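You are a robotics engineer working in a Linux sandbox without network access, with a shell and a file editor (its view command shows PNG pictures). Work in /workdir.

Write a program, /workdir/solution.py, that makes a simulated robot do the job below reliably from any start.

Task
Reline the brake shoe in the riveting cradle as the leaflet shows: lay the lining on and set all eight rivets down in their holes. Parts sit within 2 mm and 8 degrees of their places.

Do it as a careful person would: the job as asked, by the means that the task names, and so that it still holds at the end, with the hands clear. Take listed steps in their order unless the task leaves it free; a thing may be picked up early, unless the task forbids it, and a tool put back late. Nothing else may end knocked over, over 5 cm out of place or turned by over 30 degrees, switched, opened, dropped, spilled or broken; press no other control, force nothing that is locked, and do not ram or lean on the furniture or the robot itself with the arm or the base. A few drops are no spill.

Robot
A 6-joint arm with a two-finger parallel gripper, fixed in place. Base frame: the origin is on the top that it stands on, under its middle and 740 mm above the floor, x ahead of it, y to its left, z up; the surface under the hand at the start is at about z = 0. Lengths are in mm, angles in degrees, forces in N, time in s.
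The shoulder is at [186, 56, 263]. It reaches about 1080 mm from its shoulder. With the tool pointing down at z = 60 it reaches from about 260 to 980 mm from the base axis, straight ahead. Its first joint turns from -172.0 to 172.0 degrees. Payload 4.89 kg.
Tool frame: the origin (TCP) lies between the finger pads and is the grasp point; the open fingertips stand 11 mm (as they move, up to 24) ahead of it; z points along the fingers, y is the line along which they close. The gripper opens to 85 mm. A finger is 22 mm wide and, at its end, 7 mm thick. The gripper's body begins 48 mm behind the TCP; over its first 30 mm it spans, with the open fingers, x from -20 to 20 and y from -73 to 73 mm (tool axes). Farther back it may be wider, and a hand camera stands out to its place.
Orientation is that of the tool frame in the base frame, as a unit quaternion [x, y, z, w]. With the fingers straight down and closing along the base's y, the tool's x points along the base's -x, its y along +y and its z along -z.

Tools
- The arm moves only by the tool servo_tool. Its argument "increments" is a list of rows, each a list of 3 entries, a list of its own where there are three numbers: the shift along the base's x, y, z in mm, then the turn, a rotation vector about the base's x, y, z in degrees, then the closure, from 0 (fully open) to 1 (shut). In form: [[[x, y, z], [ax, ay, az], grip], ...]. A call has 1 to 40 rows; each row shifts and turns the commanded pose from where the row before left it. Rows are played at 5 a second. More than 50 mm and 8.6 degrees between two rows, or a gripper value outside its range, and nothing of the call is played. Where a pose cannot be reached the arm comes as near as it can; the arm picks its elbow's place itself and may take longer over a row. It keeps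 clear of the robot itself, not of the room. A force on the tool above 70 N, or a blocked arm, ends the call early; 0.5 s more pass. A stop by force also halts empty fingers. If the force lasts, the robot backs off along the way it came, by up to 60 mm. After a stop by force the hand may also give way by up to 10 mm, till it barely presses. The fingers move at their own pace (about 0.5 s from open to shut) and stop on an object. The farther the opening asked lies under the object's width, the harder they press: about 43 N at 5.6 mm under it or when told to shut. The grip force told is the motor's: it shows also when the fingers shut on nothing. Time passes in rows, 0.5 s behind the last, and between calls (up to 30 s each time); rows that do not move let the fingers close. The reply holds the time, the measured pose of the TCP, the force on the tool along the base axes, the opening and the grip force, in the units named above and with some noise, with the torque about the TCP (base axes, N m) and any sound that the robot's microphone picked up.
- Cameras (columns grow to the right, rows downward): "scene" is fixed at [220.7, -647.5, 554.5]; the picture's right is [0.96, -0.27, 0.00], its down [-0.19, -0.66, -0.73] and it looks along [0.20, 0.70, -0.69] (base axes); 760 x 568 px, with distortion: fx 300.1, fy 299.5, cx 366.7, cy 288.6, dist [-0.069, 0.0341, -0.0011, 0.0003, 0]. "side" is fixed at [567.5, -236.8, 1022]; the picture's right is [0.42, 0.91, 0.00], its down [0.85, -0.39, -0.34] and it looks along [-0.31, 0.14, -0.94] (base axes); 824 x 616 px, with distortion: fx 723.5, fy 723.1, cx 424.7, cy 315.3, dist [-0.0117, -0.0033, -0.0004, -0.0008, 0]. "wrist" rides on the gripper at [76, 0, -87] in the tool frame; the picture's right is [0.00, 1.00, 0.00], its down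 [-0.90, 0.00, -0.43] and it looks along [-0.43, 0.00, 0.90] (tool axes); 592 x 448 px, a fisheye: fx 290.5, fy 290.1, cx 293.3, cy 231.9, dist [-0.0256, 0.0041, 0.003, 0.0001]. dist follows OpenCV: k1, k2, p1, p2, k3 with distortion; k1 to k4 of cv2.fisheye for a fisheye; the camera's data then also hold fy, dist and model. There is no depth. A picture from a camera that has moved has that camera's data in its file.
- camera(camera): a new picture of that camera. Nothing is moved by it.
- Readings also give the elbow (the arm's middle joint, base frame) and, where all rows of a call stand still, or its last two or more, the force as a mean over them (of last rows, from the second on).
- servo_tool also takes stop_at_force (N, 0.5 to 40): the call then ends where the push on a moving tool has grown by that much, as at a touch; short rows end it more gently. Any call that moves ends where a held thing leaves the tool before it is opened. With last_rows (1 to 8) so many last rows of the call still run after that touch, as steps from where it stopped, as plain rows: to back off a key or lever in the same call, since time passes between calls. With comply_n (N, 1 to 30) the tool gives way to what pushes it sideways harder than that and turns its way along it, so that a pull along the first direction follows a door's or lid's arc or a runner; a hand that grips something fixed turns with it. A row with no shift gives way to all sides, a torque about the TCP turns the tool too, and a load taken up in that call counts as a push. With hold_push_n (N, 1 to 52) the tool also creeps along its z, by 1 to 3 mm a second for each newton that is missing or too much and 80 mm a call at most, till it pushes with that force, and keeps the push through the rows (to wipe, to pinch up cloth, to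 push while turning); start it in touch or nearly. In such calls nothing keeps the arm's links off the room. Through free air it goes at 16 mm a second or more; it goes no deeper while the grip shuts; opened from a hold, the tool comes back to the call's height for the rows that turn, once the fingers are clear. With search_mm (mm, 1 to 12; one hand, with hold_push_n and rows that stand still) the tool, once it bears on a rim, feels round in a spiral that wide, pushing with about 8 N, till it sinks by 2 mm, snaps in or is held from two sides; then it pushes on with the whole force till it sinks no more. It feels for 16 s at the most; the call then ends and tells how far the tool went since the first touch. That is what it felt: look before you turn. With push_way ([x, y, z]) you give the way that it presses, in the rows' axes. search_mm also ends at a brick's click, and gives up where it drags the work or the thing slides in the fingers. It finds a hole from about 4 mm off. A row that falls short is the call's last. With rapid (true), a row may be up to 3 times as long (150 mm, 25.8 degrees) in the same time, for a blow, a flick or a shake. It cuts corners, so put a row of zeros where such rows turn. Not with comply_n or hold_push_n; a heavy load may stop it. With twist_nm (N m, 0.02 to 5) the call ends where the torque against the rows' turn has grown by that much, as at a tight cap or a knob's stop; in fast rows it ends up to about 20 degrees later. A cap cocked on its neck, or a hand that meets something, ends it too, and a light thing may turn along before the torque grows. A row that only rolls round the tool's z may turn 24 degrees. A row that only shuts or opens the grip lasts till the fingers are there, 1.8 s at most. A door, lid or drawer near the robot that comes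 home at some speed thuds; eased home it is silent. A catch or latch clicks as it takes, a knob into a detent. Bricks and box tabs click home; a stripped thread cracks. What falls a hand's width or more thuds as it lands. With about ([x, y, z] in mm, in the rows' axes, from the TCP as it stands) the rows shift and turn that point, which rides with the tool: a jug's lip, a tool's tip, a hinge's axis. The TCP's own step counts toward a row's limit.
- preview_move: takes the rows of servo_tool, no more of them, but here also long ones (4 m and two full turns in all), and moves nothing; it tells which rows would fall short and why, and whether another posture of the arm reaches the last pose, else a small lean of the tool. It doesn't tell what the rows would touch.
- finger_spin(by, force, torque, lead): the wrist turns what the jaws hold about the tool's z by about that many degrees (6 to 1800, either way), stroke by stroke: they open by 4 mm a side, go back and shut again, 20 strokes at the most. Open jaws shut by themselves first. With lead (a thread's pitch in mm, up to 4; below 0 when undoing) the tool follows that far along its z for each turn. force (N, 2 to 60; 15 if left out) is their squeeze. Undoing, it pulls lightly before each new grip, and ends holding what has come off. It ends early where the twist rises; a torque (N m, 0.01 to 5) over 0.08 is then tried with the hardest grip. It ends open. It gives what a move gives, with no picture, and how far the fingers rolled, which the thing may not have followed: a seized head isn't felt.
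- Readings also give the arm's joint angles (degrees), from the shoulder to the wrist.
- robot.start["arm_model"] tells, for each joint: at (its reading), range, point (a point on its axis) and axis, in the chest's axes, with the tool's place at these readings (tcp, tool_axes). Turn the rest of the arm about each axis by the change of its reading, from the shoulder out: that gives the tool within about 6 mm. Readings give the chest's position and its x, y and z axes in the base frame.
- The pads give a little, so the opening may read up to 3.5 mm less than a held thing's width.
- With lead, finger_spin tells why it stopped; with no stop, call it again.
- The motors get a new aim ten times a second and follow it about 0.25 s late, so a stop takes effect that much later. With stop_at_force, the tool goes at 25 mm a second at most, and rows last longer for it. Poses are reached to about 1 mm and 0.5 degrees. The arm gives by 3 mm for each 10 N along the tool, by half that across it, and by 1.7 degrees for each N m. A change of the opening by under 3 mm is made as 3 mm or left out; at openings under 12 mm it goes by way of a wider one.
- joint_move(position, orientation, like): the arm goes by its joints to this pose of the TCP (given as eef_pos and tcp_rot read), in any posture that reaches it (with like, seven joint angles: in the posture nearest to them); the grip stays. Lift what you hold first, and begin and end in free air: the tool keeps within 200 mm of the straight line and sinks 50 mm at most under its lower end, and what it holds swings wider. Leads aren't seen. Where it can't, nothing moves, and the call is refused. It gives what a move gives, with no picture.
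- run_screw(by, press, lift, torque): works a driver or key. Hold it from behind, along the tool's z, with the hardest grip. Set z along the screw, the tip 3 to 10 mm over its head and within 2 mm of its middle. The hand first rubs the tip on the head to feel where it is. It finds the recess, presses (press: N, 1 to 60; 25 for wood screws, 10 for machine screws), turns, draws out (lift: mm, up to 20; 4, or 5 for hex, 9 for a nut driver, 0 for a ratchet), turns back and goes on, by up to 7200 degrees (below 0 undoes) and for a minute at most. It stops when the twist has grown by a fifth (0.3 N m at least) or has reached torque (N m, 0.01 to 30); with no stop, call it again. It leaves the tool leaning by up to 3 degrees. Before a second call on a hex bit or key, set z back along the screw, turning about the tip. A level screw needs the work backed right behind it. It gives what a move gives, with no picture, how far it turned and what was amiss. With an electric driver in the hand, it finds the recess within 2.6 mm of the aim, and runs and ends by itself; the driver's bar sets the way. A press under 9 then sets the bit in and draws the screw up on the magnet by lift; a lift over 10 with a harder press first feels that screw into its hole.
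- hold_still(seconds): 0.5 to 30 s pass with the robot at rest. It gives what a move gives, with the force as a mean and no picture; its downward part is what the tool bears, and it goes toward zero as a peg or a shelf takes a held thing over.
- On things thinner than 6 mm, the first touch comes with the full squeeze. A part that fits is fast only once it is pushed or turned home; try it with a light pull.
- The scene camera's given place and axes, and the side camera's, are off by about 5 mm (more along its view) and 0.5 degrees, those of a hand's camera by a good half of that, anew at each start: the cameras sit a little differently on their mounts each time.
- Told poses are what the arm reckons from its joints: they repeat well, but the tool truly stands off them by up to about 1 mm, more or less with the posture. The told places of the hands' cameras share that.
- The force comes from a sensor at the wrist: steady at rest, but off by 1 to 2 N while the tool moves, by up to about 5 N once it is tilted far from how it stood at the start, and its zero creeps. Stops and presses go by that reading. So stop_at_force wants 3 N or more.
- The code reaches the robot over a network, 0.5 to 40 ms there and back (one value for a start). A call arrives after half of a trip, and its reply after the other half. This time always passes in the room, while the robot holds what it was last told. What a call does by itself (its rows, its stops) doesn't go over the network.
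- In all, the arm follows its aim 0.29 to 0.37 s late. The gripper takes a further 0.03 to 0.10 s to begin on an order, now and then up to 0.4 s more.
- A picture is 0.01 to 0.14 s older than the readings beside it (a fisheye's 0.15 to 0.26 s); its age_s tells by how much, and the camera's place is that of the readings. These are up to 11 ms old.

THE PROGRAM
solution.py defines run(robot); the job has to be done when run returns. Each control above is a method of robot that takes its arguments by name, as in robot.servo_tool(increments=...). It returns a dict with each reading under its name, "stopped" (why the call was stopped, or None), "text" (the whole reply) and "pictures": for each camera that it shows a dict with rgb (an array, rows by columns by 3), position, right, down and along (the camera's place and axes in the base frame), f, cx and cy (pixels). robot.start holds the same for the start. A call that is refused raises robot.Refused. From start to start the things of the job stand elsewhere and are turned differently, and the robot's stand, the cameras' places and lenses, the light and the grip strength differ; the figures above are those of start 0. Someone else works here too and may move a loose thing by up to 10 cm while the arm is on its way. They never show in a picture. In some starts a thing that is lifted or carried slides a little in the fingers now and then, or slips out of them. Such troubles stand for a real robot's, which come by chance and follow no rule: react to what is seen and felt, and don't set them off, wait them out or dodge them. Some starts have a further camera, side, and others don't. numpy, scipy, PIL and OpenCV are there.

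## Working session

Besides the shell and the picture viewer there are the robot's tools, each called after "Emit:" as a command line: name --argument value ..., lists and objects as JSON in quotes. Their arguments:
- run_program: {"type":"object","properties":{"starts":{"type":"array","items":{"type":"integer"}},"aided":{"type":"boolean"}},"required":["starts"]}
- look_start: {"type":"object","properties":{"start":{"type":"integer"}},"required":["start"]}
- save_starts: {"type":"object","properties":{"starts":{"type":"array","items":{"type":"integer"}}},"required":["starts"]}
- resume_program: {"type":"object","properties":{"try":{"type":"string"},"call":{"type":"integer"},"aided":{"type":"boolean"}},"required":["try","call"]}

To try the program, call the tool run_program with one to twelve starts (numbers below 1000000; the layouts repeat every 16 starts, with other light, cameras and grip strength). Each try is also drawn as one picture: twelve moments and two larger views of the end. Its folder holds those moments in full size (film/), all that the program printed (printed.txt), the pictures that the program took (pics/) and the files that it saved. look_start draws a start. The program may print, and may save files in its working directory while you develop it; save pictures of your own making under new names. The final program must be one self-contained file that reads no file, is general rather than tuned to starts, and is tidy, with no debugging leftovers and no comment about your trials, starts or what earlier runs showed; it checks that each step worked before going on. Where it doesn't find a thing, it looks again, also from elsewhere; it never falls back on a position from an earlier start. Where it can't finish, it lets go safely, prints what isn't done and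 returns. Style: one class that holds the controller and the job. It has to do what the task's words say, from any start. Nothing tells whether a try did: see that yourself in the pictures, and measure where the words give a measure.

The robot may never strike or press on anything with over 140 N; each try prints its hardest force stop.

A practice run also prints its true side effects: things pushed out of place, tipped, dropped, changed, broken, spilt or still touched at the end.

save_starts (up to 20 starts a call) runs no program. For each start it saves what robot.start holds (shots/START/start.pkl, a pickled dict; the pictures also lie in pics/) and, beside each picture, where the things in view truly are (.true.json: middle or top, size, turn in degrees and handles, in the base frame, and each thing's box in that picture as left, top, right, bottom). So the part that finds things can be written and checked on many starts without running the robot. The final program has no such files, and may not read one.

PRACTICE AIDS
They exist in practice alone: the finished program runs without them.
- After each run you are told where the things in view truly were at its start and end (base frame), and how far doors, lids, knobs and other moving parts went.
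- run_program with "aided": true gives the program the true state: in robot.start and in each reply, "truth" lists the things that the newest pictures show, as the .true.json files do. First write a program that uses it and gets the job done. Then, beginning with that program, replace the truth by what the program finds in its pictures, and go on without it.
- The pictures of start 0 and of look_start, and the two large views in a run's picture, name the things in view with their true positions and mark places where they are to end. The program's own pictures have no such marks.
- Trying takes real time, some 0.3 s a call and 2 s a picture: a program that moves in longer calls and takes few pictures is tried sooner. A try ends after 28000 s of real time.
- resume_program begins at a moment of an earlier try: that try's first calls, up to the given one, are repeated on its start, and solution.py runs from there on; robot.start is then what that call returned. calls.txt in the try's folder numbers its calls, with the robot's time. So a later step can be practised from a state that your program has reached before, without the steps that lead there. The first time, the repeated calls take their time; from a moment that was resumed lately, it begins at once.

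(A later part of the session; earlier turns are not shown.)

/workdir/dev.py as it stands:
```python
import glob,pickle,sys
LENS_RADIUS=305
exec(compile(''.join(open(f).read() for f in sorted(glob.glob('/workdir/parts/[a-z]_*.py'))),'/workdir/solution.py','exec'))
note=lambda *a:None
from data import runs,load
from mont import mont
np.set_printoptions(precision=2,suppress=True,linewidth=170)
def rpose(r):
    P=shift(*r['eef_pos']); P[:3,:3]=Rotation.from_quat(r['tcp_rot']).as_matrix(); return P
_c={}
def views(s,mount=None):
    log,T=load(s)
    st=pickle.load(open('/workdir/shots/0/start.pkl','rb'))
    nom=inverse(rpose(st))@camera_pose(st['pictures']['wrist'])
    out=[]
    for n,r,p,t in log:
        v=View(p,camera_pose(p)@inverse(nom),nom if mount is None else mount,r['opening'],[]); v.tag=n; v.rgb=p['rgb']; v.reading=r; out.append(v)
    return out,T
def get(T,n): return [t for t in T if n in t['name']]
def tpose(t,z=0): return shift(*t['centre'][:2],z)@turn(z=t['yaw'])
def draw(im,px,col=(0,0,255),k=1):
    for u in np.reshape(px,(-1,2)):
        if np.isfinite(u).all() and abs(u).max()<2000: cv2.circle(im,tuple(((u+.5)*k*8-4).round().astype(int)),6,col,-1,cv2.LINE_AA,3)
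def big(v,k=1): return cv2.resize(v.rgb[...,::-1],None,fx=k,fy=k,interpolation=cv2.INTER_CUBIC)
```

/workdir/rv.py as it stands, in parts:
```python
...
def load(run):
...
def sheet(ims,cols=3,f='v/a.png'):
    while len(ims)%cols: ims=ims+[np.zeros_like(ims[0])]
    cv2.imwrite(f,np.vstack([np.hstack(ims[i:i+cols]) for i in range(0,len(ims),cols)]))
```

Emit:
run_program --starts '[1,2,3,5,8,10,12,14]' --aided true

```text
start 1: the program ran to its end; ended at 594 s after 348 calls; force stops 0; side effects: none; picture: runs/041_start1/film.png
truly, at the start (base frame, mm): new brake lining middle [305.0, 244.0, 32.0], turned -83.0 degrees; brass rivet middle [225.0, -244.0, 22.0], turned -47.0 degrees; brass rivet middle [419.0, 35.0, 10.0], turned -69.0 degrees; brass rivet middle [260.0, -400.0, 22.0], turned -161.0 degrees; brass rivet middle [330.0, -275.0, 22.0], turned -81.0 degrees; brass rivet middle [209.0, -93.0, 10.0], turned 3.0 degrees; brass rivet middle [337.0, -320.0, 22.0], turned -81.0 degrees; brass rivet middle [185.0, -226.0, 10.0], turned 51.0 degrees; brass rivet middle [375.0, -288.0, 22.0], turned -79.0 degrees; lining board middle [325.0, 246.0, 6.0], turned -83.0 degrees; relining leaflet middle [569.0, -15.0, 133.0], turned -93.0 degrees; riveting cradle middle [310.0, -25.0, 49.0], turned -90.0 degrees
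truly, at the end (base frame, mm): new brake lining middle [310.0, -25.0, 89.0], turned -90.0 degrees; brass rivet middle [294.0, 49.0, 76.0], turned 111.0 degrees; brass rivet middle [326.0, 0.0, 92.0], turned 138.0 degrees; brass rivet middle [294.0, 0.0, 92.0], turned -161.0 degrees; brass rivet middle [326.0, -99.0, 76.0], turned -103.0 degrees; brass rivet middle [295.0, -51.0, 92.0], turned 104.0 degrees; brass rivet middle [294.0, -99.0, 76.0], turned -117.0 degrees; brass rivet middle [326.0, -50.0, 92.0], turned 78.0 degrees; brass rivet middle [326.0, 49.0, 76.0], turned -31.0 degrees; riveting cradle middle [310.0, -25.0, 49.0], turned -90.0 degrees; relining leaflet middle [569.0, -15.0, 133.0], turned -93.0 degrees; rivet board middle [329.0, -298.0, 10.0], turned -81.0 degrees; lining board middle [325.0, 246.0, 6.0], turned -83.0 degrees

start 2: the program ran to its end; ended at 1634 s after 1055 calls; force stops 0; side effects: none; picture: runs/041_start2/film.png
truly, at the start (base frame, mm): new brake lining middle [301.0, 198.0, 32.0], turned -88.0 degrees; brass rivet middle [212.0, -173.0, 10.0], turned -42.0 degrees; brass rivet middle [419.0, -26.0, 10.0], turned -26.0 degrees; brass rivet middle [169.0, -348.0, 10.0], turned -131.0 degrees; brass rivet middle [328.0, -327.0, 22.0], turned -86.0 degrees; brass rivet middle [259.0, -469.0, 10.0], turned -105.0 degrees; brass rivet middle [332.0, -373.0, 22.0], turned -86.0 degrees; brass rivet middle [238.0, -395.0, 22.0], turned 20.0 degrees; brass rivet middle [393.0, -188.0, 10.0], turned -117.0 degrees; relining leaflet middle [560.0, -48.0, 133.0], turned -90.0 degrees; rivet board middle [325.0, -350.0, 10.0], turned -86.0 degrees
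truly, at the end (base frame, mm): new brake lining middle [309.0, -75.0, 89.0], turned -90.0 degrees; brass rivet middle [290.0, -120.0, 22.0], turned 50.0 degrees; brass rivet middle [325.0, -50.0, 92.0], turned -37.0 degrees; brass rivet middle [325.0, -1.0, 77.0], turned 9.0 degrees; brass rivet middle [294.0, -101.0, 92.0], turned -101.0 degrees; brass rivet middle [294.0, -50.0, 92.0], turned -44.0 degrees; brass rivet middle [294.0, -1.0, 77.0], turned 13.0 degrees; brass rivet middle [325.0, -101.0, 92.0], turned 8.0 degrees; brass rivet middle [294.0, -149.0, 76.0], turned -51.0 degrees; lining board middle [321.0, 199.0, 6.0], turned -88.0 degrees; beige shorts middle [178.0, 529.0, 36.0], its own corners (two of the hem, then the upper outer ends) [[128.0, 541.0, 1.0], [133.0, 424.0, 1.0], [244.0, 411.0, 4.0], [266.0, 560.0, 2.0]], the middle of its top edge [198.0, 454.0, 1.0], 17% lying open
Stopped: no further rivet is found.
Not done: 1 of the eight rivets are not set.

start 3: the program ran to its end; ended at 841 s after 488 calls; force stops 1, the hardest at 70 N; side effects: none; picture: runs/041_start3/film.png
truly, at the start (base frame, mm): new brake lining middle [293.0, 307.0, 32.0], turned -98.0 degrees; brass rivet middle [256.0, -127.0, 6.0], turned 170.0 degrees; brass rivet middle [392.0, 155.0, 10.0], turned -168.0 degrees; brass rivet middle [224.0, -53.0, 10.0], turned 32.0 degrees; brass rivet middle [332.0, -217.0, 22.0], turned -90.0 degrees; brass rivet middle [168.0, -317.0, 10.0], turned 104.0 degrees; brass rivet middle [332.0, -263.0, 22.0], turned -90.0 degrees; brass rivet middle [252.0, -345.0, 10.0], turned -135.0 degrees; brass rivet middle [409.0, -174.0, 22.0], turned 101.0 degrees; relining leaflet middle [552.0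, 62.0, 133.0], turned -89.0 degrees; riveting cradle middle [310.0, 25.0, 49.0], turned -90.0 degrees; rivet board middle [327.0, -240.0, 10.0], turned -90.0 degrees
truly, at the end (base frame, mm): new brake lining middle [310.0, 25.0, 89.0], turned -90.0 degrees; brass rivet middle [294.0, 99.0, 76.0], turned -149.0 degrees; brass rivet middle [325.0, 51.0, 92.0], turned 170.0 degrees; brass rivet middle [294.0, -49.0, 76.0], turned -127.0 degrees; brass rivet middle [294.0, 51.0, 92.0], turned -90.0 degrees; brass rivet middle [326.0, 99.0, 76.0], turned 31.0 degrees; brass rivet middle [326.0, -49.0, 76.0], turned -80.0 degrees; brass rivet middle [326.0, 0.0, 92.0], turned -101.0 degrees; brass rivet middle [294.0, 0.0, 92.0], turned 80.0 degrees; riveting cradle middle [310.0, 25.0, 49.0], turned -90.0 degrees; relining leaflet middle [552.0, 62.0, 133.0], turned -89.0 degrees; rivet board middle [327.0, -240.0, 10.0], turned -90.0 degrees; lining board middle [312.0, 304.0, 6.0], turned -98.0 degrees

start 5: the program ran to its end; ended at 864 s after 495 calls; force stops 0; side effects: none; picture: runs/041_start5/film.png
truly, at the start (base frame, mm): new brake lining middle [294.0, 209.0, 32.0], turned -91.0 degrees; brass rivet middle [212.0, -205.0, 10.0], turned -178.0 degrees; brass rivet middle [403.0, -9.0, 10.0], turned 104.0 degrees; brass rivet middle [238.0, -446.0, 6.0], turned 68.0 degrees; brass rivet middle [320.0, -312.0, 22.0], turned -90.0 degrees; brass rivet middle [286.0, -293.0, 22.0], turned 132.0 degrees; brass rivet middle [320.0, -358.0, 22.0], turned -90.0 degrees; brass rivet middle [179.0, -419.0, 10.0], turned 23.0 degrees; brass rivet middle [347.0, -442.0, 10.0], turned 125.0 degrees; rivet board middle [315.0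, -335.0, 10.0], turned -90.0 degrees
truly, at the end (base frame, mm): new brake lining middle [311.0, -74.0, 89.0], turned -90.0 degrees; brass rivet middle [326.0, -149.0, 77.0], turned -107.0 degrees; brass rivet middle [326.0, -49.0, 92.0], turned 87.0 degrees; brass rivet middle [326.0, -1.0, 76.0], turned -95.0 degrees; brass rivet middle [295.0, -100.0, 92.0], turned -92.0 degrees; brass rivet middle [294.0, -1.0, 76.0], turned -142.0 degrees; brass rivet middle [326.0, -100.0, 92.0], turned -97.0 degrees; brass rivet middle [295.0, -149.0, 77.0], turned 147.0 degrees; brass rivet middle [294.0, -49.0, 92.0], turned 169.0 degrees; riveting cradle middle [310.0, -75.0, 49.0], turned -90.0 degrees; rivet board middle [315.0, -334.0, 10.0], turned -90.0 degrees; relining leaflet middle [575.0, -107.0, 133.0], turned -91.0 degrees; lining board middle [314.0, 209.0, 6.0], turned -91.0 degrees

start 8: the program ran to its end; ended at 638 s after 386 calls; force stops 0; side effects: none; picture: runs/041_start8/film.png
truly, at the start (base frame, mm): new brake lining middle [300.0, 189.0, 32.0], turned -95.0 degrees; brass rivet middle [202.0, -404.0, 6.0], turned -90.0 degrees; brass rivet middle [341.0, -240.0, 22.0], turned 78.0 degrees; brass rivet middle [239.0, -457.0, 10.0], turned -71.0 degrees; brass rivet middle [320.0, -312.0, 22.0], turned -90.0 degrees; brass rivet middle [192.0, -454.0, 10.0], turned -143.0 degrees; brass rivet middle [320.0, -358.0, 22.0], turned -90.0 degrees; brass rivet middle [299.0, -466.0, 10.0], turned 95.0 degrees; brass rivet middle [391.0, -229.0, 10.0], turned 128.0 degrees; rivet board middle [315.0, -335.0, 10.0], turned -90.0 degrees; riveting cradle middle [310.0, -75.0, 49.0], turned -90.0 degrees
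truly, at the end (base frame, mm): new brake lining middle [309.0, -75.0, 89.0], turned -90.0 degrees; brass rivet middle [325.0, -149.0, 76.0], turned -52.0 degrees; brass rivet middle [325.0, -49.0, 92.0], turned 79.0 degrees; brass rivet middle [326.0, -100.0, 92.0], turned -30.0 degrees; brass rivet middle [325.0, -1.0, 76.0], turned 102.0 degrees; brass rivet middle [294.0, -149.0, 76.0], turned -149.0 degrees; brass rivet middle [294.0, -100.0, 92.0], turned -10.0 degrees; brass rivet middle [294.0, -49.0, 92.0], turned 8.0 degrees; brass rivet middle [294.0, -1.0, 76.0], turned 149.0 degrees; riveting cradle middle [310.0, -75.0, 49.0], turned -90.0 degrees; relining leaflet middle [563.0, -41.0, 133.0], turned -93.0 degrees; rivet board middle [315.0, -335.0, 10.0], turned -90.0 degrees; lining board middle [320.0, 187.0, 6.0], turned -95.0 degrees

start 10: the program ran to its end; ended at 870 s after 482 calls; force stops 0; side effects: none; picture: runs/041_start10/film.png
truly, at the start (base frame, mm): new brake lining middle [299.0, 195.0, 32.0], turned -99.0 degrees; brass rivet middle [304.0, -232.0, 10.0], turned -24.0 degrees; brass rivet middle [412.0, -146.0, 10.0], turned -179.0 degrees; brass rivet middle [202.0, -478.0, 10.0], turned 174.0 degrees; brass rivet middle [340.0, -317.0, 22.0], turned -87.0 degrees; brass rivet middle [180.0, -394.0, 10.0], turned -39.0 degrees; brass rivet middle [342.0, -363.0, 22.0], turned -87.0 degrees; brass rivet middle [232.0, -179.0, 10.0], turned -124.0 degrees; brass rivet middle [373.0, -444.0, 10.0], turned -180.0 degrees; rivet board middle [336.0, -340.0, 10.0], turned -87.0 degrees; relining leaflet middle [572.0, -101.0, 133.0], turned -90.0 degrees; riveting cradle middle [310.0, -75.0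, 49.0], turned -90.0 degrees
truly, at the end (base frame, mm): new brake lining middle [310.0, -74.0, 89.0], turned -90.0 degrees; brass rivet middle [326.0, -1.0, 76.0], turned -31.0 degrees; brass rivet middle [295.0, -149.0, 77.0], turned 78.0 degrees; brass rivet middle [326.0, -149.0, 77.0], turned 10.0 degrees; brass rivet middle [294.0, -100.0, 92.0], turned 80.0 degrees; brass rivet middle [294.0, -1.0, 76.0], turned 149.0 degrees; brass rivet middle [326.0, -100.0, 92.0], turned -55.0 degrees; brass rivet middle [326.0, -49.0, 92.0], turned -79.0 degrees; brass rivet middle [294.0, -49.0, 92.0], turned -177.0 degrees; riveting cradle middle [310.0, -75.0, 49.0], turned -90.0 degrees; relining leaflet middle [572.0, -101.0, 133.0], turned -90.0 degrees; rivet board middle [336.0, -340.0, 10.0], turned -87.0 degrees; lining board middle [319.0, 192.0, 6.0], turned -99.0 degrees

start 12: the program ran to its end; ended at 687 s after 404 calls; force stops 0; side effects: none; picture: runs/041_start12/film.png
truly, at the start (base frame, mm): new brake lining middle [295.0, 185.0, 32.0], turned -90.0 degrees; brass rivet middle [179.0, -344.0, 10.0], turned 88.0 degrees; brass rivet middle [391.0, -350.0, 22.0], turned 92.0 degrees; brass rivet middle [198.0, -278.0, 10.0], turned -95.0 degrees; brass rivet middle [353.0, -326.0, 22.0], turned -89.0 degrees; brass rivet middle [197.0, -477.0, 10.0], turned -113.0 degrees; brass rivet middle [354.0, -372.0, 22.0], turned -89.0 degrees; brass rivet middle [265.0, -277.0, 22.0], turned -92.0 degrees; brass rivet middle [429.0, -300.0, 22.0], turned -13.0 degrees; rivet board middle [348.0, -350.0, 10.0], turned -89.0 degrees
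truly, at the end (base frame, mm): new brake lining middle [310.0, -75.0, 89.0], turned -90.0 degrees; brass rivet middle [294.0, -149.0, 76.0], turned 169.0 degrees; brass rivet middle [326.0, -100.0, 92.0], turned -124.0 degrees; brass rivet middle [294.0, -100.0, 92.0], turned -101.0 degrees; brass rivet middle [326.0, -149.0, 76.0], turned 77.0 degrees; brass rivet middle [294.0, -49.0, 92.0], turned -117.0 degrees; brass rivet middle [326.0, -1.0, 76.0], turned -53.0 degrees; brass rivet middle [325.0, -49.0, 92.0], turned -82.0 degrees; brass rivet middle [294.0, -1.0, 76.0], turned -95.0 degrees; riveting cradle middle [310.0, -75.0, 49.0], turned -90.0 degrees; relining leaflet middle [582.0, -84.0, 133.0], turned -90.0 degrees; rivet board middle [348.0, -350.0, 10.0], turned -89.0 degrees; lining board middle [315.0, 185.0, 6.0], turned -90.0 degrees

start 14: the program ran to its end; ended at 700 s after 403 calls; force stops 0; side effects: none; picture: runs/041_start14/film.png
truly, at the start (base frame, mm): new brake lining middle [305.0, 297.0, 32.0], turned -93.0 degrees; brass rivet middle [227.0, -44.0, 10.0], turned -122.0 degrees; brass rivet middle [399.0, -30.0, 10.0], turned -152.0 degrees; brass rivet middle [266.0, -126.0, 10.0], turned 65.0 degrees; brass rivet middle [331.0, -224.0, 22.0], turned -99.0 degrees; brass rivet middle [213.0, -327.0, 22.0], turned -169.0 degrees; brass rivet middle [324.0, -270.0, 22.0], turned -99.0 degrees; brass rivet middle [254.0, -217.0, 22.0], turned 172.0 degrees; brass rivet middle [360.0, -274.0, 22.0], turned -25.0 degrees; relining leaflet middle [569.0, 38.0, 133.0], turned -93.0 degrees; lining board middle [325.0, 296.0, 6.0], turned -93.0 degrees; riveting cradle middle [310.0, 25.0,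 49.0], turned -90.0 degrees
truly, at the end (base frame, mm): new brake lining middle [309.0, 25.0, 89.0], turned -90.0 degrees; brass rivet middle [325.0, 50.0, 92.0], turned 169.0 degrees; brass rivet middle [294.0, 50.0, 92.0], turned -148.0 degrees; brass rivet middle [325.0, -49.0, 76.0], turned -9.0 degrees; brass rivet middle [325.0, -1.0, 92.0], turned -69.0 degrees; brass rivet middle [294.0, -49.0, 76.0], turned -102.0 degrees; brass rivet middle [325.0, 99.0, 77.0], turned -53.0 degrees; brass rivet middle [294.0, -1.0, 92.0], turned -124.0 degrees; brass rivet middle [294.0, 99.0, 77.0], turned 14.0 degrees; riveting cradle middle [310.0, 25.0, 49.0], turned -90.0 degrees; relining leaflet middle [569.0, 38.0, 133.0], turned -93.0 degrees; rivet board middle [323.0, -245.0, 10.0], turned -99.0 degrees; lining board middle [325.0, 298.0, 6.0], turned -93.0 degrees
```

```bash
cd /workdir; grep -H "TROUBLE\|stock\|blind\|DROP" runs/041_*/notes.txt | cut -c10-170 | grep -v start2/ ; echo; grep -v "true slide\| load \| match \|seat \|push 0\|way refused" runs/041_start2/notes.txt | sed -n 20,110p | cut -c1-190
```

```text
start1/notes.txt:140s c88 #19 DROP [-35.9 17.3 159.0]
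start1/notes.txt:143s c90 #19 TROUBLE a part slipped out of the fingers
start1/notes.txt:204s c115 #24 TROUBLE a rivet had to be put down again
start1/notes.txt:226s c133 #28 DROP [-230.2 8.9 109.8]
start1/notes.txt:229s c135 #28 TROUBLE a part slipped out of the fingers
start1/notes.txt:311s c187 #38 DROP [166.3 -34.0 140.5]
start1/notes.txt:313s c189 #38 TROUBLE a part slipped out of the fingers
start1/notes.txt:386s c237 #48 DROP [-20.7 74.6 151.1]
start1/notes.txt:389s c239 #48 TROUBLE a part slipped out of the fingers
start1/notes.txt:500s c293 #60 TROUBLE a part slipped out of the fingers
start1/notes.txt:552s c317 #65 TROUBLE a rivet had to be put down again
start10/notes.txt:167s c102 #22 TROUBLE the part is not between the fingers
start10/notes.txt:191s c121 #26 DROP [94.7 -7.0 140.7]
start10/notes.txt:194s c123 #26 TROUBLE a part slipped out of the fingers
start10/notes.txt:222s c141 #30 DROP [34.2 -13.8 159.5]
start10/notes.txt:224s c143 #30 TROUBLE a part slipped out of the fingers
start10/notes.txt:238s c155 #34 TROUBLE a rivet is not as it was seen
start10/notes.txt:307s c183 #40 TROUBLE a rivet had to be put down again
start10/notes.txt:335s c201 #44 DROP [288.0 -38.9 129.6]
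start10/notes.txt:338s c203 #44 TROUBLE a part slipped out of the fingers
start10/notes.txt:362s c221 #48 DROP [183.7 23.7 121.1]
start10/notes.txt:365s c223 #48 TROUBLE a part slipped out of the fingers
start10/notes.txt:472s c276 #59 TROUBLE a rivet had to be put down again
start10/notes.txt:578s c321 #68 TROUBLE a rivet had to be put down again
start10/notes.txt:595s c335 #72 TROUBLE the fingers met something on the way to a part
start10/notes.txt:656s c362 #78 TROUBLE a rivet had to be put down again
start10/notes.txt:725s c404 #86 TROUBLE the arm finds no free way
start10/notes.txt:727s c405 #86 TROUBLE the arm finds no free way
start10/notes.txt:739s c412 #87 TROUBLE a rivet had to be put down again
start10/notes.txt:822s c450 #95 TROUBLE a rivet had to be put down again
start12/notes.txt:183s c118 #25 DROP [65.9 26.0 151.6]
start12/notes.txt:186s c120 #25 TROUBLE a part slipped out of the fingers
start12/notes.txt:209s c138 #29 DROP [35.3 17.4 159.2]
start12/notes.txt:211s c140 #29 TROUBLE a part slipped out of the fingers
start12/notes.txt:232s c158 #33 DROP [35.3 17.4 159.2]
start12/notes.txt:234s c160 #33 TROUBLE a part slipped out of the fingers
start12/notes.txt:289s c195 #40 DROP [48.5 68.3 139.2]
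start12/notes.txt:291s c197 #40 TROUBLE a part slipped out of the fingers
start12/notes.txt:330s c220 #46 TROUBLE the arm finds no free way
start12/notes.txt:331s c221 #46 TROUBLE the arm finds no free way
start12/notes.txt:342s c228 #47 TROUBLE a rivet had to be put down again
start12/notes.txt:425s c268 #54 TROUBLE the arm fell short of its aim
start12/notes.txt:426s c269 #54 TROUBLE the arm fell short of its aim
start12/notes.txt:439s c278 #57 stock 0.87 2.16 0.10
start12/notes.txt:482s c292 #61 TROUBLE the fingers met something on the way to a part
start12/notes.txt:574s c339 #71 TROUBLE a part slipped out of the fingers
start12/notes.txt:638s c371 #79 TROUBLE a rivet had to be put down again
start14/notes.txt:118s c74 #16 DROP [71.6 35.5 175.9]
start14/notes.txt:120s c76 #16 TROUBLE a part slipped out of the fingers
start14/notes.txt:189s c126 #26 TROUBLE a part slipped out of the fingers
start14/notes.txt:214s c144 #30 DROP [174.3 -25.4 141.4]
start14/notes.txt:217s c146 #30 TROUBLE a part slipped out of the fingers
start14/notes.txt:307s c197 #41 DROP [-157.0 37.8 89.5]
start14/notes.txt:310s c199 #41 TROUBLE a part slipped out of the fingers
start14/notes.txt:349s c211 #45 TROUBLE a rivet is not as it was seen
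start14/notes.txt:407s c246 #52 DROP [-105.3 16.8 162.0]
start14/notes.txt:410s c248 #52 TROUBLE a part slipped out of the fingers
start14/notes.txt:459s c271 #57 TROUBLE a rivet had to be put down again
start14/notes.txt:535s c312 #66 TROUBLE a rivet had to be put down again
start14/notes.txt:580s c339 #73 TROUBLE the rivet is not made out in the hand
start14/notes.txt:657s c373 #80 TROUBLE a rivet had to be put down again
start3/notes.txt:119s c74 #16 DROP [293.5 8.2 111.0]
start3/notes.txt:122s c76 #16 TROUBLE a part slipped out of the fingers
start3/notes.txt:189s c126 #26 DROP [79.8 -50.4 165.8]
start3/notes.txt:192s c128 #26 TROUBLE a part slipped out of the fingers
start3/notes.txt:304s c196 #40 DROP [61.8 65.2 141.1]
start3/notes.txt:307s c198 #40 TROUBLE a part slipped out of the fingers
start3/notes.txt:331s c216 #44 DROP [4.9 53.4 144.8]
start3/notes.txt:334s c218 #44 TROUBLE a part slipped out of the fingers
start3/notes.txt:346s c229 #47 TROUBLE stopped in row 2: the force on the tool passed its limit at 70 N (the readings are from after the stop); the commanded pos
start3/notes.txt:359s c239 #50 stock 0.70 2.08 0.52
start3/notes.txt:408s c253 #52 TROUBLE a rivet had to be put down again
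start3/notes.txt:459s c287 #57 TROUBLE a rivet does not go into its hole
start3/notes.txt:471s c297 #60 stock 0.63 2.18 0.33
start3/notes.txt:548s c337 #68 blind
start3/notes.txt:574s c354 #71 TROUBLE a rivet had to be put down again
start3/notes.txt:634s c381 #77 TROUBLE a rivet had to be put down again
start3/notes.txt:703s c411 #84 TROUBLE a rivet had to be put down again
start3/notes.txt:756s c434 #90 TROUBLE a part slipped out of the fingers
start5/notes.txt:44s c25 #5 TROUBLE a part slipped out of the fingers
start5/notes.txt:216s c127 #27 DROP [35.0 -13.2 159.4]
start5/notes.txt:219s c129 #27 TROUBLE a part slipped out of the fingers
start5/notes.txt:238s c145 #31 TROUBLE the part is not between the fingers
start5/notes.txt:284s c181 #38 TROUBLE a part slipped out of the fingers
start5/notes.txt:328s c211 #44 TROUBLE the arm finds no free way
start5/notes.txt:348s c220 #45 DROP [37.6 4.6 154.2]
start5/notes.txt:350s c222 #45 TROUBLE a part slipped out of the fingers
start5/notes.txt:387s c242 #49 DROP [138.7 38.9 128.7]
start5/notes.txt:390s c244 #49 TROUBLE a part slipped out of the fingers
start5/notes.txt:417s c262 #53 DROP [-85.1 -12.9 137.6]
start5/notes.txt:420s c264 #53 TROUBLE a part slipped out of the fingers
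start5/notes.txt:473s c287 #58 TROUBLE a rivet had to be put down again
start5/notes.txt:506s c307 #62 TROUBLE a part slipped out of the fingers
start5/notes.txt:668s c382 #77 TROUBLE a rivet had to be put down again
start5/notes.txt:740s c429 #86 TROUBLE the arm finds no free way
start5/notes.txt:811s c464 #95 TROUBLE a rivet had to be put down again
start8/notes.txt:142s c89 #17 TROUBLE a rivet does not go into its hole
start8/notes.txt:164s c101 #20 stock 0.81 0.75 0.12
start8/notes.txt:235s c146 #29 DROP [74.4 35.6 154.8]
start8/notes.txt:238s c148 #29 TROUBLE a part slipped out of the fingers
start8/notes.txt:259s c166 #33 DROP [35.2 -15.6 159.2]
start8/notes.txt:262s c168 #33 TROUBLE a part slipped out of the fingers
start8/notes.txt:363s c224 #45 TROUBLE a rivet had to be put down again
start8/notes.txt:390s c242 #49 DROP [-75.3 -11.0 145.5]
start8/notes.txt:393s c244 #49 TROUBLE a part slipped out of the fingers
start8/notes.txt:427s c264 #53 DROP [70.3 54.0 127.1]
start8/notes.txt:430s c266 #53 TROUBLE a part slipped out of the fingers

96s c62 #15 board 0.98 [325.9 -350.9]
96s c62 #15 board 1.00 [321.9 197.1]
96s c62 #15 rivets ((0.87 (238 -395 33) 1.00) (0.84 (419 -26 21) 1.00) (0.83 (169 -348 21) 1.00) (0.81 (259 -469 21) 1.00) (0.77 (212 -173 21) 1.00) (0.72 (393 -188 21) 1.00) (0.71 (328 -327
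96s c62 #15 flip
114s c66 #15 pick [258.6 -468.7 21.0] cost 8.47 lean 0.00 hold 0.00 [-82.3 41.7 86.5 -51.8 -90.0 -52.3] False 25.00
127s c74 #17 held 0.65 [-0.2 0.0 -0.1] [-0.5 4.3 0.0] cost 2.59 lean 9.04 [-35.4 2.4 133.2 -39.2 -97.5 -66.1]
127s c74 #17 set 0 depth 16.00 lining [0.2 0.4 -0.2]
130s c76 #17 stopped: stopped in row 7: the force on the tool changed by as much as was aske | open 15.50 at (295.80 -42.40 133.90)
133s c78 #17 push 1 left 1.66
140s c83 #18 pick [418.6 -25.6 21.0] cost 2.43 lean 0.00 hold 0.00 [-26.0 26.4 115.0 -38.7 -90.0 -76.0] False 25.00
150s c91 #20 held 0.64 [0.2 0.0 0.2] [0.0 3.4 0.0] cost 2.17 lean 9.04 [-30.7 7.3 128.0 -40.2 -97.9 -66.3]
150s c91 #20 set 1 depth 16.00 lining [0.3 0.6 -0.3]
161s c98 #21 pick [392.7 -187.8 21.0] cost 2.76 lean 0.00 hold 0.00 [-50.0 28.6 110.9 -40.4 -90.0 -70.0] False 25.00
171s c105 #22 DROP [54.6 20.7 169.8]
174s c107 #22 TROUBLE a part slipped out of the fingers
182s c116 #25 rivets ((0.78 (212 -174 21) 1.00) (0.63 (365 -148 8) 0.20))
182s c116 #25 TRUE [73.2 67.0 5.8] 77 found 1.44
187s c118 #25 pick [211.7 -174.1 21.0] cost 2.87 lean 0.00 hold 0.00 [-84.4 12.6 137.5 -29.8 -90.0 -104.4] False 25.00
197s c125 #26 DROP [37.0 -16.0 159.2]
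200s c127 #26 TROUBLE a part slipped out of the fingers
208s c136 #29 rivets ((0.62 (365 -147 8) 0.20))
208s c136 #29 TRUE [45.1 -20.0 21.8] 77 found 91.27
208s c136 #29 TRUE [73.2 67.0 5.8] 77 found 1.54
212s c138 #29 pick [327.9 -327.1 33.0] cost 3.24 lean 0.00 hold 0.00 [-69.2 31.5 103.1 -45.3 -90.0 -49.2] False 25.00
222s c146 #31 held 0.59 [1.3 0.1 1.0] [-0.1 2.0 -0.0] cost 2.18 lean 8.97 [-61.2 11.6 127.2 -49.2 -86.0 -26.7]
223s c149 #32 held 0.57 [0.1 0.0 0.0] [0.6 -0.9 0.0] cost 2.10 lean 10.39 [-60.4 13.0 126.1 -50.7 -86.7 -26.1]
223s c149 #32 set 2 depth 16.50 lining [-0.4 0.1 -0.3]
234s c156 #33 pick [331.4 -372.8 33.0] cost 2.81 lean 0.00 hold 0.00 [-70.8 35.5 95.8 -48.6 -90.0 -0.8] False 25.00
244s c163 #34 DROP [167.7 35.1 129.4]
246s c165 #34 TROUBLE a part slipped out of the fingers
255s c174 #37 rivets ((0.74 (335 -295 20) 0.20) (0.62 (365 -150 8) 0.20))
255s c174 #37 TRUE [45.1 -20.0 21.8] 77 found 91.38
255s c174 #37 TRUE [228.2 30.7 17.8] 77 found 0.62
255s c174 #37 TRUE [73.2 67.0 5.8] 77 found 2.63
261s c176 #37 pick [238.1 -395.0 33.0] cost 2.35 lean 0.00 hold 0.00 [-83.8 32.6 101.2 -46.2 -90.0 96.2] False 25.00
271s c184 #39 held 0.61 [-0.4 -0.1 -0.3] [0.9 1.6 0.0] cost 2.27 lean 8.97 [-55.2 14.8 122.6 -50.1 -85.2 124.2]
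271s c184 #39 set 3 depth 16.00 lining [-0.8 0.3 -0.4]
278s c189 #40 flip
318s c193 #40 pick [334.5 -295.1 20.4] cost 14.12 lean 24.00 hold 101.50 [-63.4 23.4 116.6 116.3 93.8 -8.5] True 21.00
331s c201 #42 held 0.73 [-0.3 -0.0 -0.2] [-5.5 1.5 2.8] cost 30.67 lean 23.55 [-5.0 5.8 145.5 129.3 81.2 21.4]
334s c204 #43 held 0.72 [-0.0 0.1 -0.0] [-0.1 0.0 0.5] cost 29.61 lean 22.66 [-0.5 7.1 143.3 128.2 85.2 22.8]
334s c204 #43 aside [308.8 152.2 42.8] 22.64 0.21
341s c208 #43 TROUBLE a rivet had to be put down again
351s c217 #46 rivets ((0.64 (304 154 20) 0.20))
351s c217 #46 TRUE [45.1 -20.0 21.8] 77 found 91.38
351s c217 #46 TRUE [-223.9 3.5 17.8] 77 found 0.96
351s c217 #46 TRUE [73.2 67.0 5.8] 77 found 2.63
357s c219 #46 pick [303.9 153.9 20.4] cost 30.60 lean 6.00 hold 83.50 [1.1 -2.9 153.8 146.0 86.6 34.3] False 25.00
369s c226 #47 DROP [-91.5 -17.4 132.5]
371s c228 #47 TROUBLE a part slipped out of the fingers
385s c237 #50 rivets ((0.63 (282 72 8) 0.20))
385s c237 #50 TRUE [45.1 -20.0 21.8] 77 found 91.38
385s c237 #50 TRUE [-136.9 -30.7 5.8] 77 found 0.79
385s c237 #50 TRUE [73.2 67.0 5.8] 77 found 2.63
385s c237 #50 flip
422s c241 #50 pick [282.0 71.5 8.4] cost 3.28 lean 0.00 hold 77.50 [-17.6 14.8 137.6 -27.5 -90.0 -106.2] True 21.00
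432s c249 #52 held 0.66 [0.8 -0.1 0.6] [-9.9 -5.6 0.5] cost 25.48 lean 0.52 [4.5 20.7 128.1 -31.0 -90.5 -99.5]
434s c252 #53 held 0.70 [-0.1 -0.0 -0.1] [-5.1 1.6 0.4] cost 27.08 lean 9.61 [0.5 14.0 135.5 -21.4 -86.8 -100.1]
434s c252 #53 aside [301.8 150.5 43.4] 4.43 0.21
442s c256 #53 TROUBLE a rivet had to be put down again
447s c262 #55 flip
461s c267 #56 rivets ((0.61 (302 153 20) 0.20))
461s c267 #56 TRUE [45.1 -20.0 21.8] 77 found 91.38
461s c267 #56 TRUE [-217.9 -7.5 17.8] 77 found 0.78
461s c267 #56 TRUE [73.2 67.0 5.8] 77 found 2.63
466s c269 #56 pick [301.9 153.5 20.4] cost 32.44 lean 4.00 hold 73.50 [10.7 -0.6 154.3 153.3 94.0 -84.0] False 25.00
478s c277 #58 held 0.67 [0.1 -0.0 0.1] [0.2 1.3 -0.6] cost 22.20 lean 56.03 [-32.1 15.7 128.4 88.1 88.0 -155.5]
478s c277 #58 set 4 depth 14.50 lining [0.0 0.0 0.0]
482s c279 #58 stopped: stopped in row 7: the force on the tool changed by as much as was aske | open 16.00 at (307.10 2.10 113.20)
484s c281 #58 stopped: stopped in row 4: the force on the tool changed by as much as was aske | open 16.00 at (306.30 2.90 116.00)
484s c281 #58 push 1 left 4.82
487s c283 #58 push 2 left 0.17
494s c289 #60 flip
527s c293 #60 pick [364.7 -149.8 8.4] cost 6.70 lean 0.00 hold 77.50 [-47.2 27.5 116.2 -36.3 -90.0 -48.2] True 15.00
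530s c296 #61 stopped: stopped in row 5: the force on the tool changed by as much as was aske | open 15.50 at (380.90 -148.40 34.50)
530s c296 #61 TROUBLE the fingers met something on the way to a part
541s c306 #64 rivets ((0.66 (366 -147 8) 0.20) (0.35 (493 -267 8) 0.20) (0.34 (473 -259 1) 1.00))
541s c306 #64 TRUE [45.1 -20.0 21.8] 77 found 92.11
541s c306 #64 TRUE [72.2 67.0 5.8] 77 found 0.41
549s c308 #64 pick [169.0 -348.1 21.0] cost 7.01 lean 0.00 hold 0.00 [-94.2 26.9 114.0 -39.1 -90.0 -64.2] False 25.00
549s c309 #65 TROUBLE a rivet is not as it was seen
559s c318 #68 rivets ((0.58 (171 -424 8) 0.20))
559s c318 #68 TRUE [45.1 -20.0 21.8] 77 found 92.11
559s c318 #68 TRUE [338.9 -139.5 5.8] 77 found 0.73
559s c318 #68 TRUE [72.2 67.0 5.8] 77 found 0.41
575s c327 #71 rivets ((0.67 (171 -425 8) 0.20) (0.37 (238 -450 13) 0.90))
575s c327 #71 TRUE [45.1 -20.0 21.8] 77 found 92.11
575s c327 #71 TRUE [338.9 -139.5 5.8] 77 found 1.05
575s c327 #71 TRUE [72.2 67.0 5.8] 77 found 0.41
575s c327 #71 flip
593s c331 #71 pick [170.8 -424.9 8.4] cost 27.52 lean 0.00 hold 77.50 [-93.1 18.1 132.5 150.6 90.0 -6.2] False 25.00
```

```bash
cd /workdir; grep -B8 -A8 "passed its limit" runs/041_start3/notes.txt | cut -c1-200 | head -40; grep -h " load " runs/041_*/notes.txt | awk '{print $5}' | sort -n | tr '\n' ' '
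```

```text
320s c209 #43 pick [426.9 -74.5 8.4] cost 24.23 lean 6.00 hold 83.50 [-29.4 12.5 139.5 147.6 94.1 -43.5] False 25.00
320s c210 #44 match 0.87 [-0.9 0.1 0.0]
327s c214 #44 load 1.00
331s c216 #44 DROP [4.9 53.4 144.8]
334s c218 #44 TROUBLE a part slipped out of the fingers
344s c227 #47 rivets ((0.82 (375 37 0) -1.00))
344s c227 #47 TRUE [91.5 -86.6 10.8] 180 found 0.81
344s c227 #47 TRUE [-12.3 67.6 10.8] 180 found 0.99
346s c229 #47 TROUBLE stopped in row 2: the force on the tool passed its limit at 70 N (the readings are from after the stop); the commanded pose is now the measured one
346s c229 #47 stopped: stopped in row 2: the force on the tool passed its limit at 70 N (the  | open 53.20 at (350.70 64.70 118.00)
359s c239 #50 leaflet 1.00
359s c239 #50 board 0.97 [324.4 -239.4]
359s c239 #50 board 1.00 [312.4 304.6]
359s c239 #50 stock 0.70 2.08 0.52
389s c241 #50 pick [375.2 37.1 0.0] cost 2.42 lean 0.00 hold 180.00 [-17.8 3.4 150.9 154.3 90.0 162.2] True 15.00
389s c242 #51 match 0.67 [0.4 0.2 0.0]
396s c246 #51 load 1.80
402s c249 #52 held 0.15 [-0.4 -0.1 -0.2] [4.8 -6.0 -0.0] cost 53.10 lean 59.63 [-0.3 25.6 145.2 138.0 37.0 91.2]
-0.20 0.00 0.10 0.20 0.20 0.20 0.20 0.30 0.30 0.30 0.30 0.30 0.30 0.40 0.40 0.40 0.40 0.40 0.40 0.40 0.40 0.40 0.50 0.50 0.50 0.50 0.50 0.60 0.60 0.60 0.60 0.60 0.60 0.60 0.60 0.60 0.60 0.60 0.60 0.70 0.70 0.70 0.70 0.70 0.70 0.70 0.70 0.70 0.80 0.80 0.80 0.80 0.80 0.80 0.80 0.80 0.80 0.80 0.80 0.90 0.90 0.90 0.90 0.90 0.90 0.90 0.90 0.90 0.90 0.90 0.90 0.90 0.90 0.90 0.90 0.90 1.00 1.00 1.00 1.00 1.00 1.00 1.00 1.00 1.00 1.00 1.00 1.10 1.10 1.10 1.10 1.10 1.10 1.10 1.10 1.10 1.10 1.20 1.20 1.20 1.20 1.20 1.20 1.20 1.20 1.20 1.20 1.20 1.30 1.30 1.30 1.40 1.40 1.40 1.60 1.60 1.60 1.60 1.60 1.60 1.70 1.80 1.80 1.80 2.10 2.60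 2.70 2.80 2.90 3.00 3.20 3.40 3.70 
```

```bash
cd /workdir; grep "^c\(21[1-4]\) " runs/041_start3/replies.txt | cut -c1-420; grep "^c\(22[2-9]\|23[0-2]\) " runs/041_start3/replies.txt | sed 's/elbow.*chest axes: \[\[[^]]*\], \[[^]]*\], \[[^]]*\]\]//' | cut -c1-520; cat > /tmp/x.py <<'E'
import sys; sys.path.insert(0,'/workdir')
from rv import *
V,m=load('041_start3')
ims=[cv2.cvtColor(V[i].rgb,cv2.COLOR_RGB2BGR) for i in (45,46,47,48)]
sheet(ims,2)
E
python3 /tmp/x.py
```

```text
c211 servo_tool 4 [-4.8 -0.9 -38.8] {} | time_s: 321.8 ; eef_pos: [424.2, -74.3, 45.6] ; tcp_rot: [-0.118, 0.992, -0.003, -0.052] ; force: [0.5, -0.4, 0.8] ; moment: [0.06, 0.06, 0.0] ; opening: 24.8 ; grip_force: 0.1 ; joint angles: [-30.0, 19.4, 0.0, 141.0, 155.9, 93.9, -43.4] ; elbow: [185.9, -65.0, 664.0] ; joints allow a turn about the tool's z of: [210.0, -130.0] ; chest position: [-0.1, 0.1, 263.0] ; chest axe
c212 servo_tool 6 [-2.1 -1.2 -16.7] {'stop_at_force': 8} | time_s: 323.6 ; eef_pos: [422.2, -75.3, 28.7] ; tcp_rot: [-0.113, 0.992, -0.007, -0.053] ; force: [1.2, -1.1, 0.5] ; moment: [0.14, 0.17, 0.0] ; opening: 24.8 ; grip_force: 0.0 ; joint angles: [-30.0, 22.8, 0.0, 141.6, 160.1, 94.3, -42.9] ; elbow: [206.0, -77.0, 655.0] ; joints allow a turn about the tool's z of: [210.0, -130.0] ; chest position: [-0.1, 0.1, 
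c213 servo_tool 4 [0.0 0.0 0.0] {} | time_s: 325.2 ; eef_pos: [422.2, -75.3, 28.6] ; tcp_rot: [-0.113, 0.992, -0.007, -0.053] ; force: [1.0, -1.0, 0.5] ; mean force: [0.97, -1.06, 0.45] ; moment: [0.14, 0.14, 0.0] ; opening: 16.0 ; grip_force: 27.5 ; joint angles: [-30.0, 22.9, 0.0, 141.6, 160.1, 94.3, -42.9] ; elbow: [206.0, -77.0, 655.0] ; joints allow a turn about the tool's z of: [210.0, -130.0] ; chest position:
c214 servo_tool 8 [3.6 0.8 34.8] {} | time_s: 327.4 ; eef_pos: [425.9, -74.5, 64.0] ; tcp_rot: [-0.113, 0.992, -0.007, -0.053] ; force: [0.9, -1.0, -0.2] ; mean force: [0.79, -0.74, -0.4] ; moment: [0.14, 0.13, -0.02] ; opening: 16.0 ; grip_force: 28.2 ; joint angles: [-29.6, 16.0, 0.0, 140.4, 152.0, 94.2, -42.5] ; elbow: [165.0, -51.9, 672.1] ; joints allow a turn about the tool's z of: [210.0, -130.0] ; chest posit
c222 preview_move 21 [-36.8 48.6 -19.6] {} | every row is in reach
c223 servo_tool 22 [-36.8 48.6 -19.6] {} | time_s: 341.2 ; eef_pos: [383.2, 29.8, 118.2] ; tcp_rot: [0.995, 0.002, -0.1, 0.003] ; force: [0.6, -0.4, 0.6] ; mean force: [0.72, -0.7, 0.57] ; moment: [0.07, 0.07, 0.01] ; opening: 85.2 ; grip_force: 0.1 ; joint angles: [-16.3, 1.9, 0.0, 141.2, 132.2, 93.5, 163.8] ; 
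c224 camera 0  {'camera': 'wrist'} | taken
c225 preview_move 10 [-37.0 43.2 0.0] {} | every row is in reach
c226 servo_tool 11 [-37.0 43.2 0.0] {} | time_s: 344.1 ; eef_pos: [346.2, 73.4, 118.8] ; tcp_rot: [0.935, 0.341, -0.094, 0.036] ; force: [1.2, -0.7, 1.0] ; mean force: [1.32, -0.73, 0.59] ; moment: [0.1, 0.16, -0.02] ; opening: 85.2 ; grip_force: 0.1 ; joint angles: [-5.2, -2.2, 0.0, 146.4, 136.1, 98.4, 135.3] ; 
c227 camera 0  {'camera': 'wrist'} | taken
c228 preview_move 14 [-15.4 -336.3 -66.0] {} | every row is in reach
c229 servo_tool 14 [-15.4 -336.3 -11.0] {} | time_s: 346.5 ; eef_pos: [350.7, 64.7, 118.0] ; tcp_rot: [0.942, 0.32, -0.095, 0.03] ; force: [1.1, -0.7, 0.9] ; moment: [0.09, 0.13, -0.04] ; opening: 53.2 ; grip_force: 0.0 ; joint angles: [-7.3, -1.8, 0.0, 146.0, 135.9, 97.8, 135.8] ;  ; stops so far: 1, the hardest at 70 N ; stopped in row 2: the force on the tool passed its limit at 70 N (the readings are from after the stop); the commanded pose is now the measured one
c230 servo_tool 5 [4.8 3.5 29.4] {} | time_s: 348.1 ; eef_pos: [355.4, 68.7, 147.5] ; tcp_rot: [0.942, 0.319, -0.094, 0.035] ; force: [0.8, 0.1, -0.1] ; moment: [-0.04, 0.12, -0.01] ; opening: 25.2 ; grip_force: 0.1 ; joint angles: [-6.1, -6.2, 0.0, 143.1, 128.8, 98.2, 137.1] ;  ; stops so far: 1, the hardest at 70 N
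c231 preview_move 21 [12.7 -292.2 105.0] {} | every row is in reach
c232 servo_tool 22 [12.7 -292.2 105.0] {} | time_s: 353.3 ; eef_pos: [367.7, -223.9, 252.1] ; tcp_rot: [0.001, 1.0, 0.004, 0.0] ; force: [0.9, -0.6, 0.6] ; mean force: [0.21, -0.52, 0.47] ; moment: [0.09, 0.13, 0.0] ; opening: 25.2 ; grip_force: 0.0 ; joint angles: [-56.8, -12.1, 0.0, 130.0, 117.6, 89.8, -56.7] ;  ; stops so far: 1, the hardest at 70 N
```

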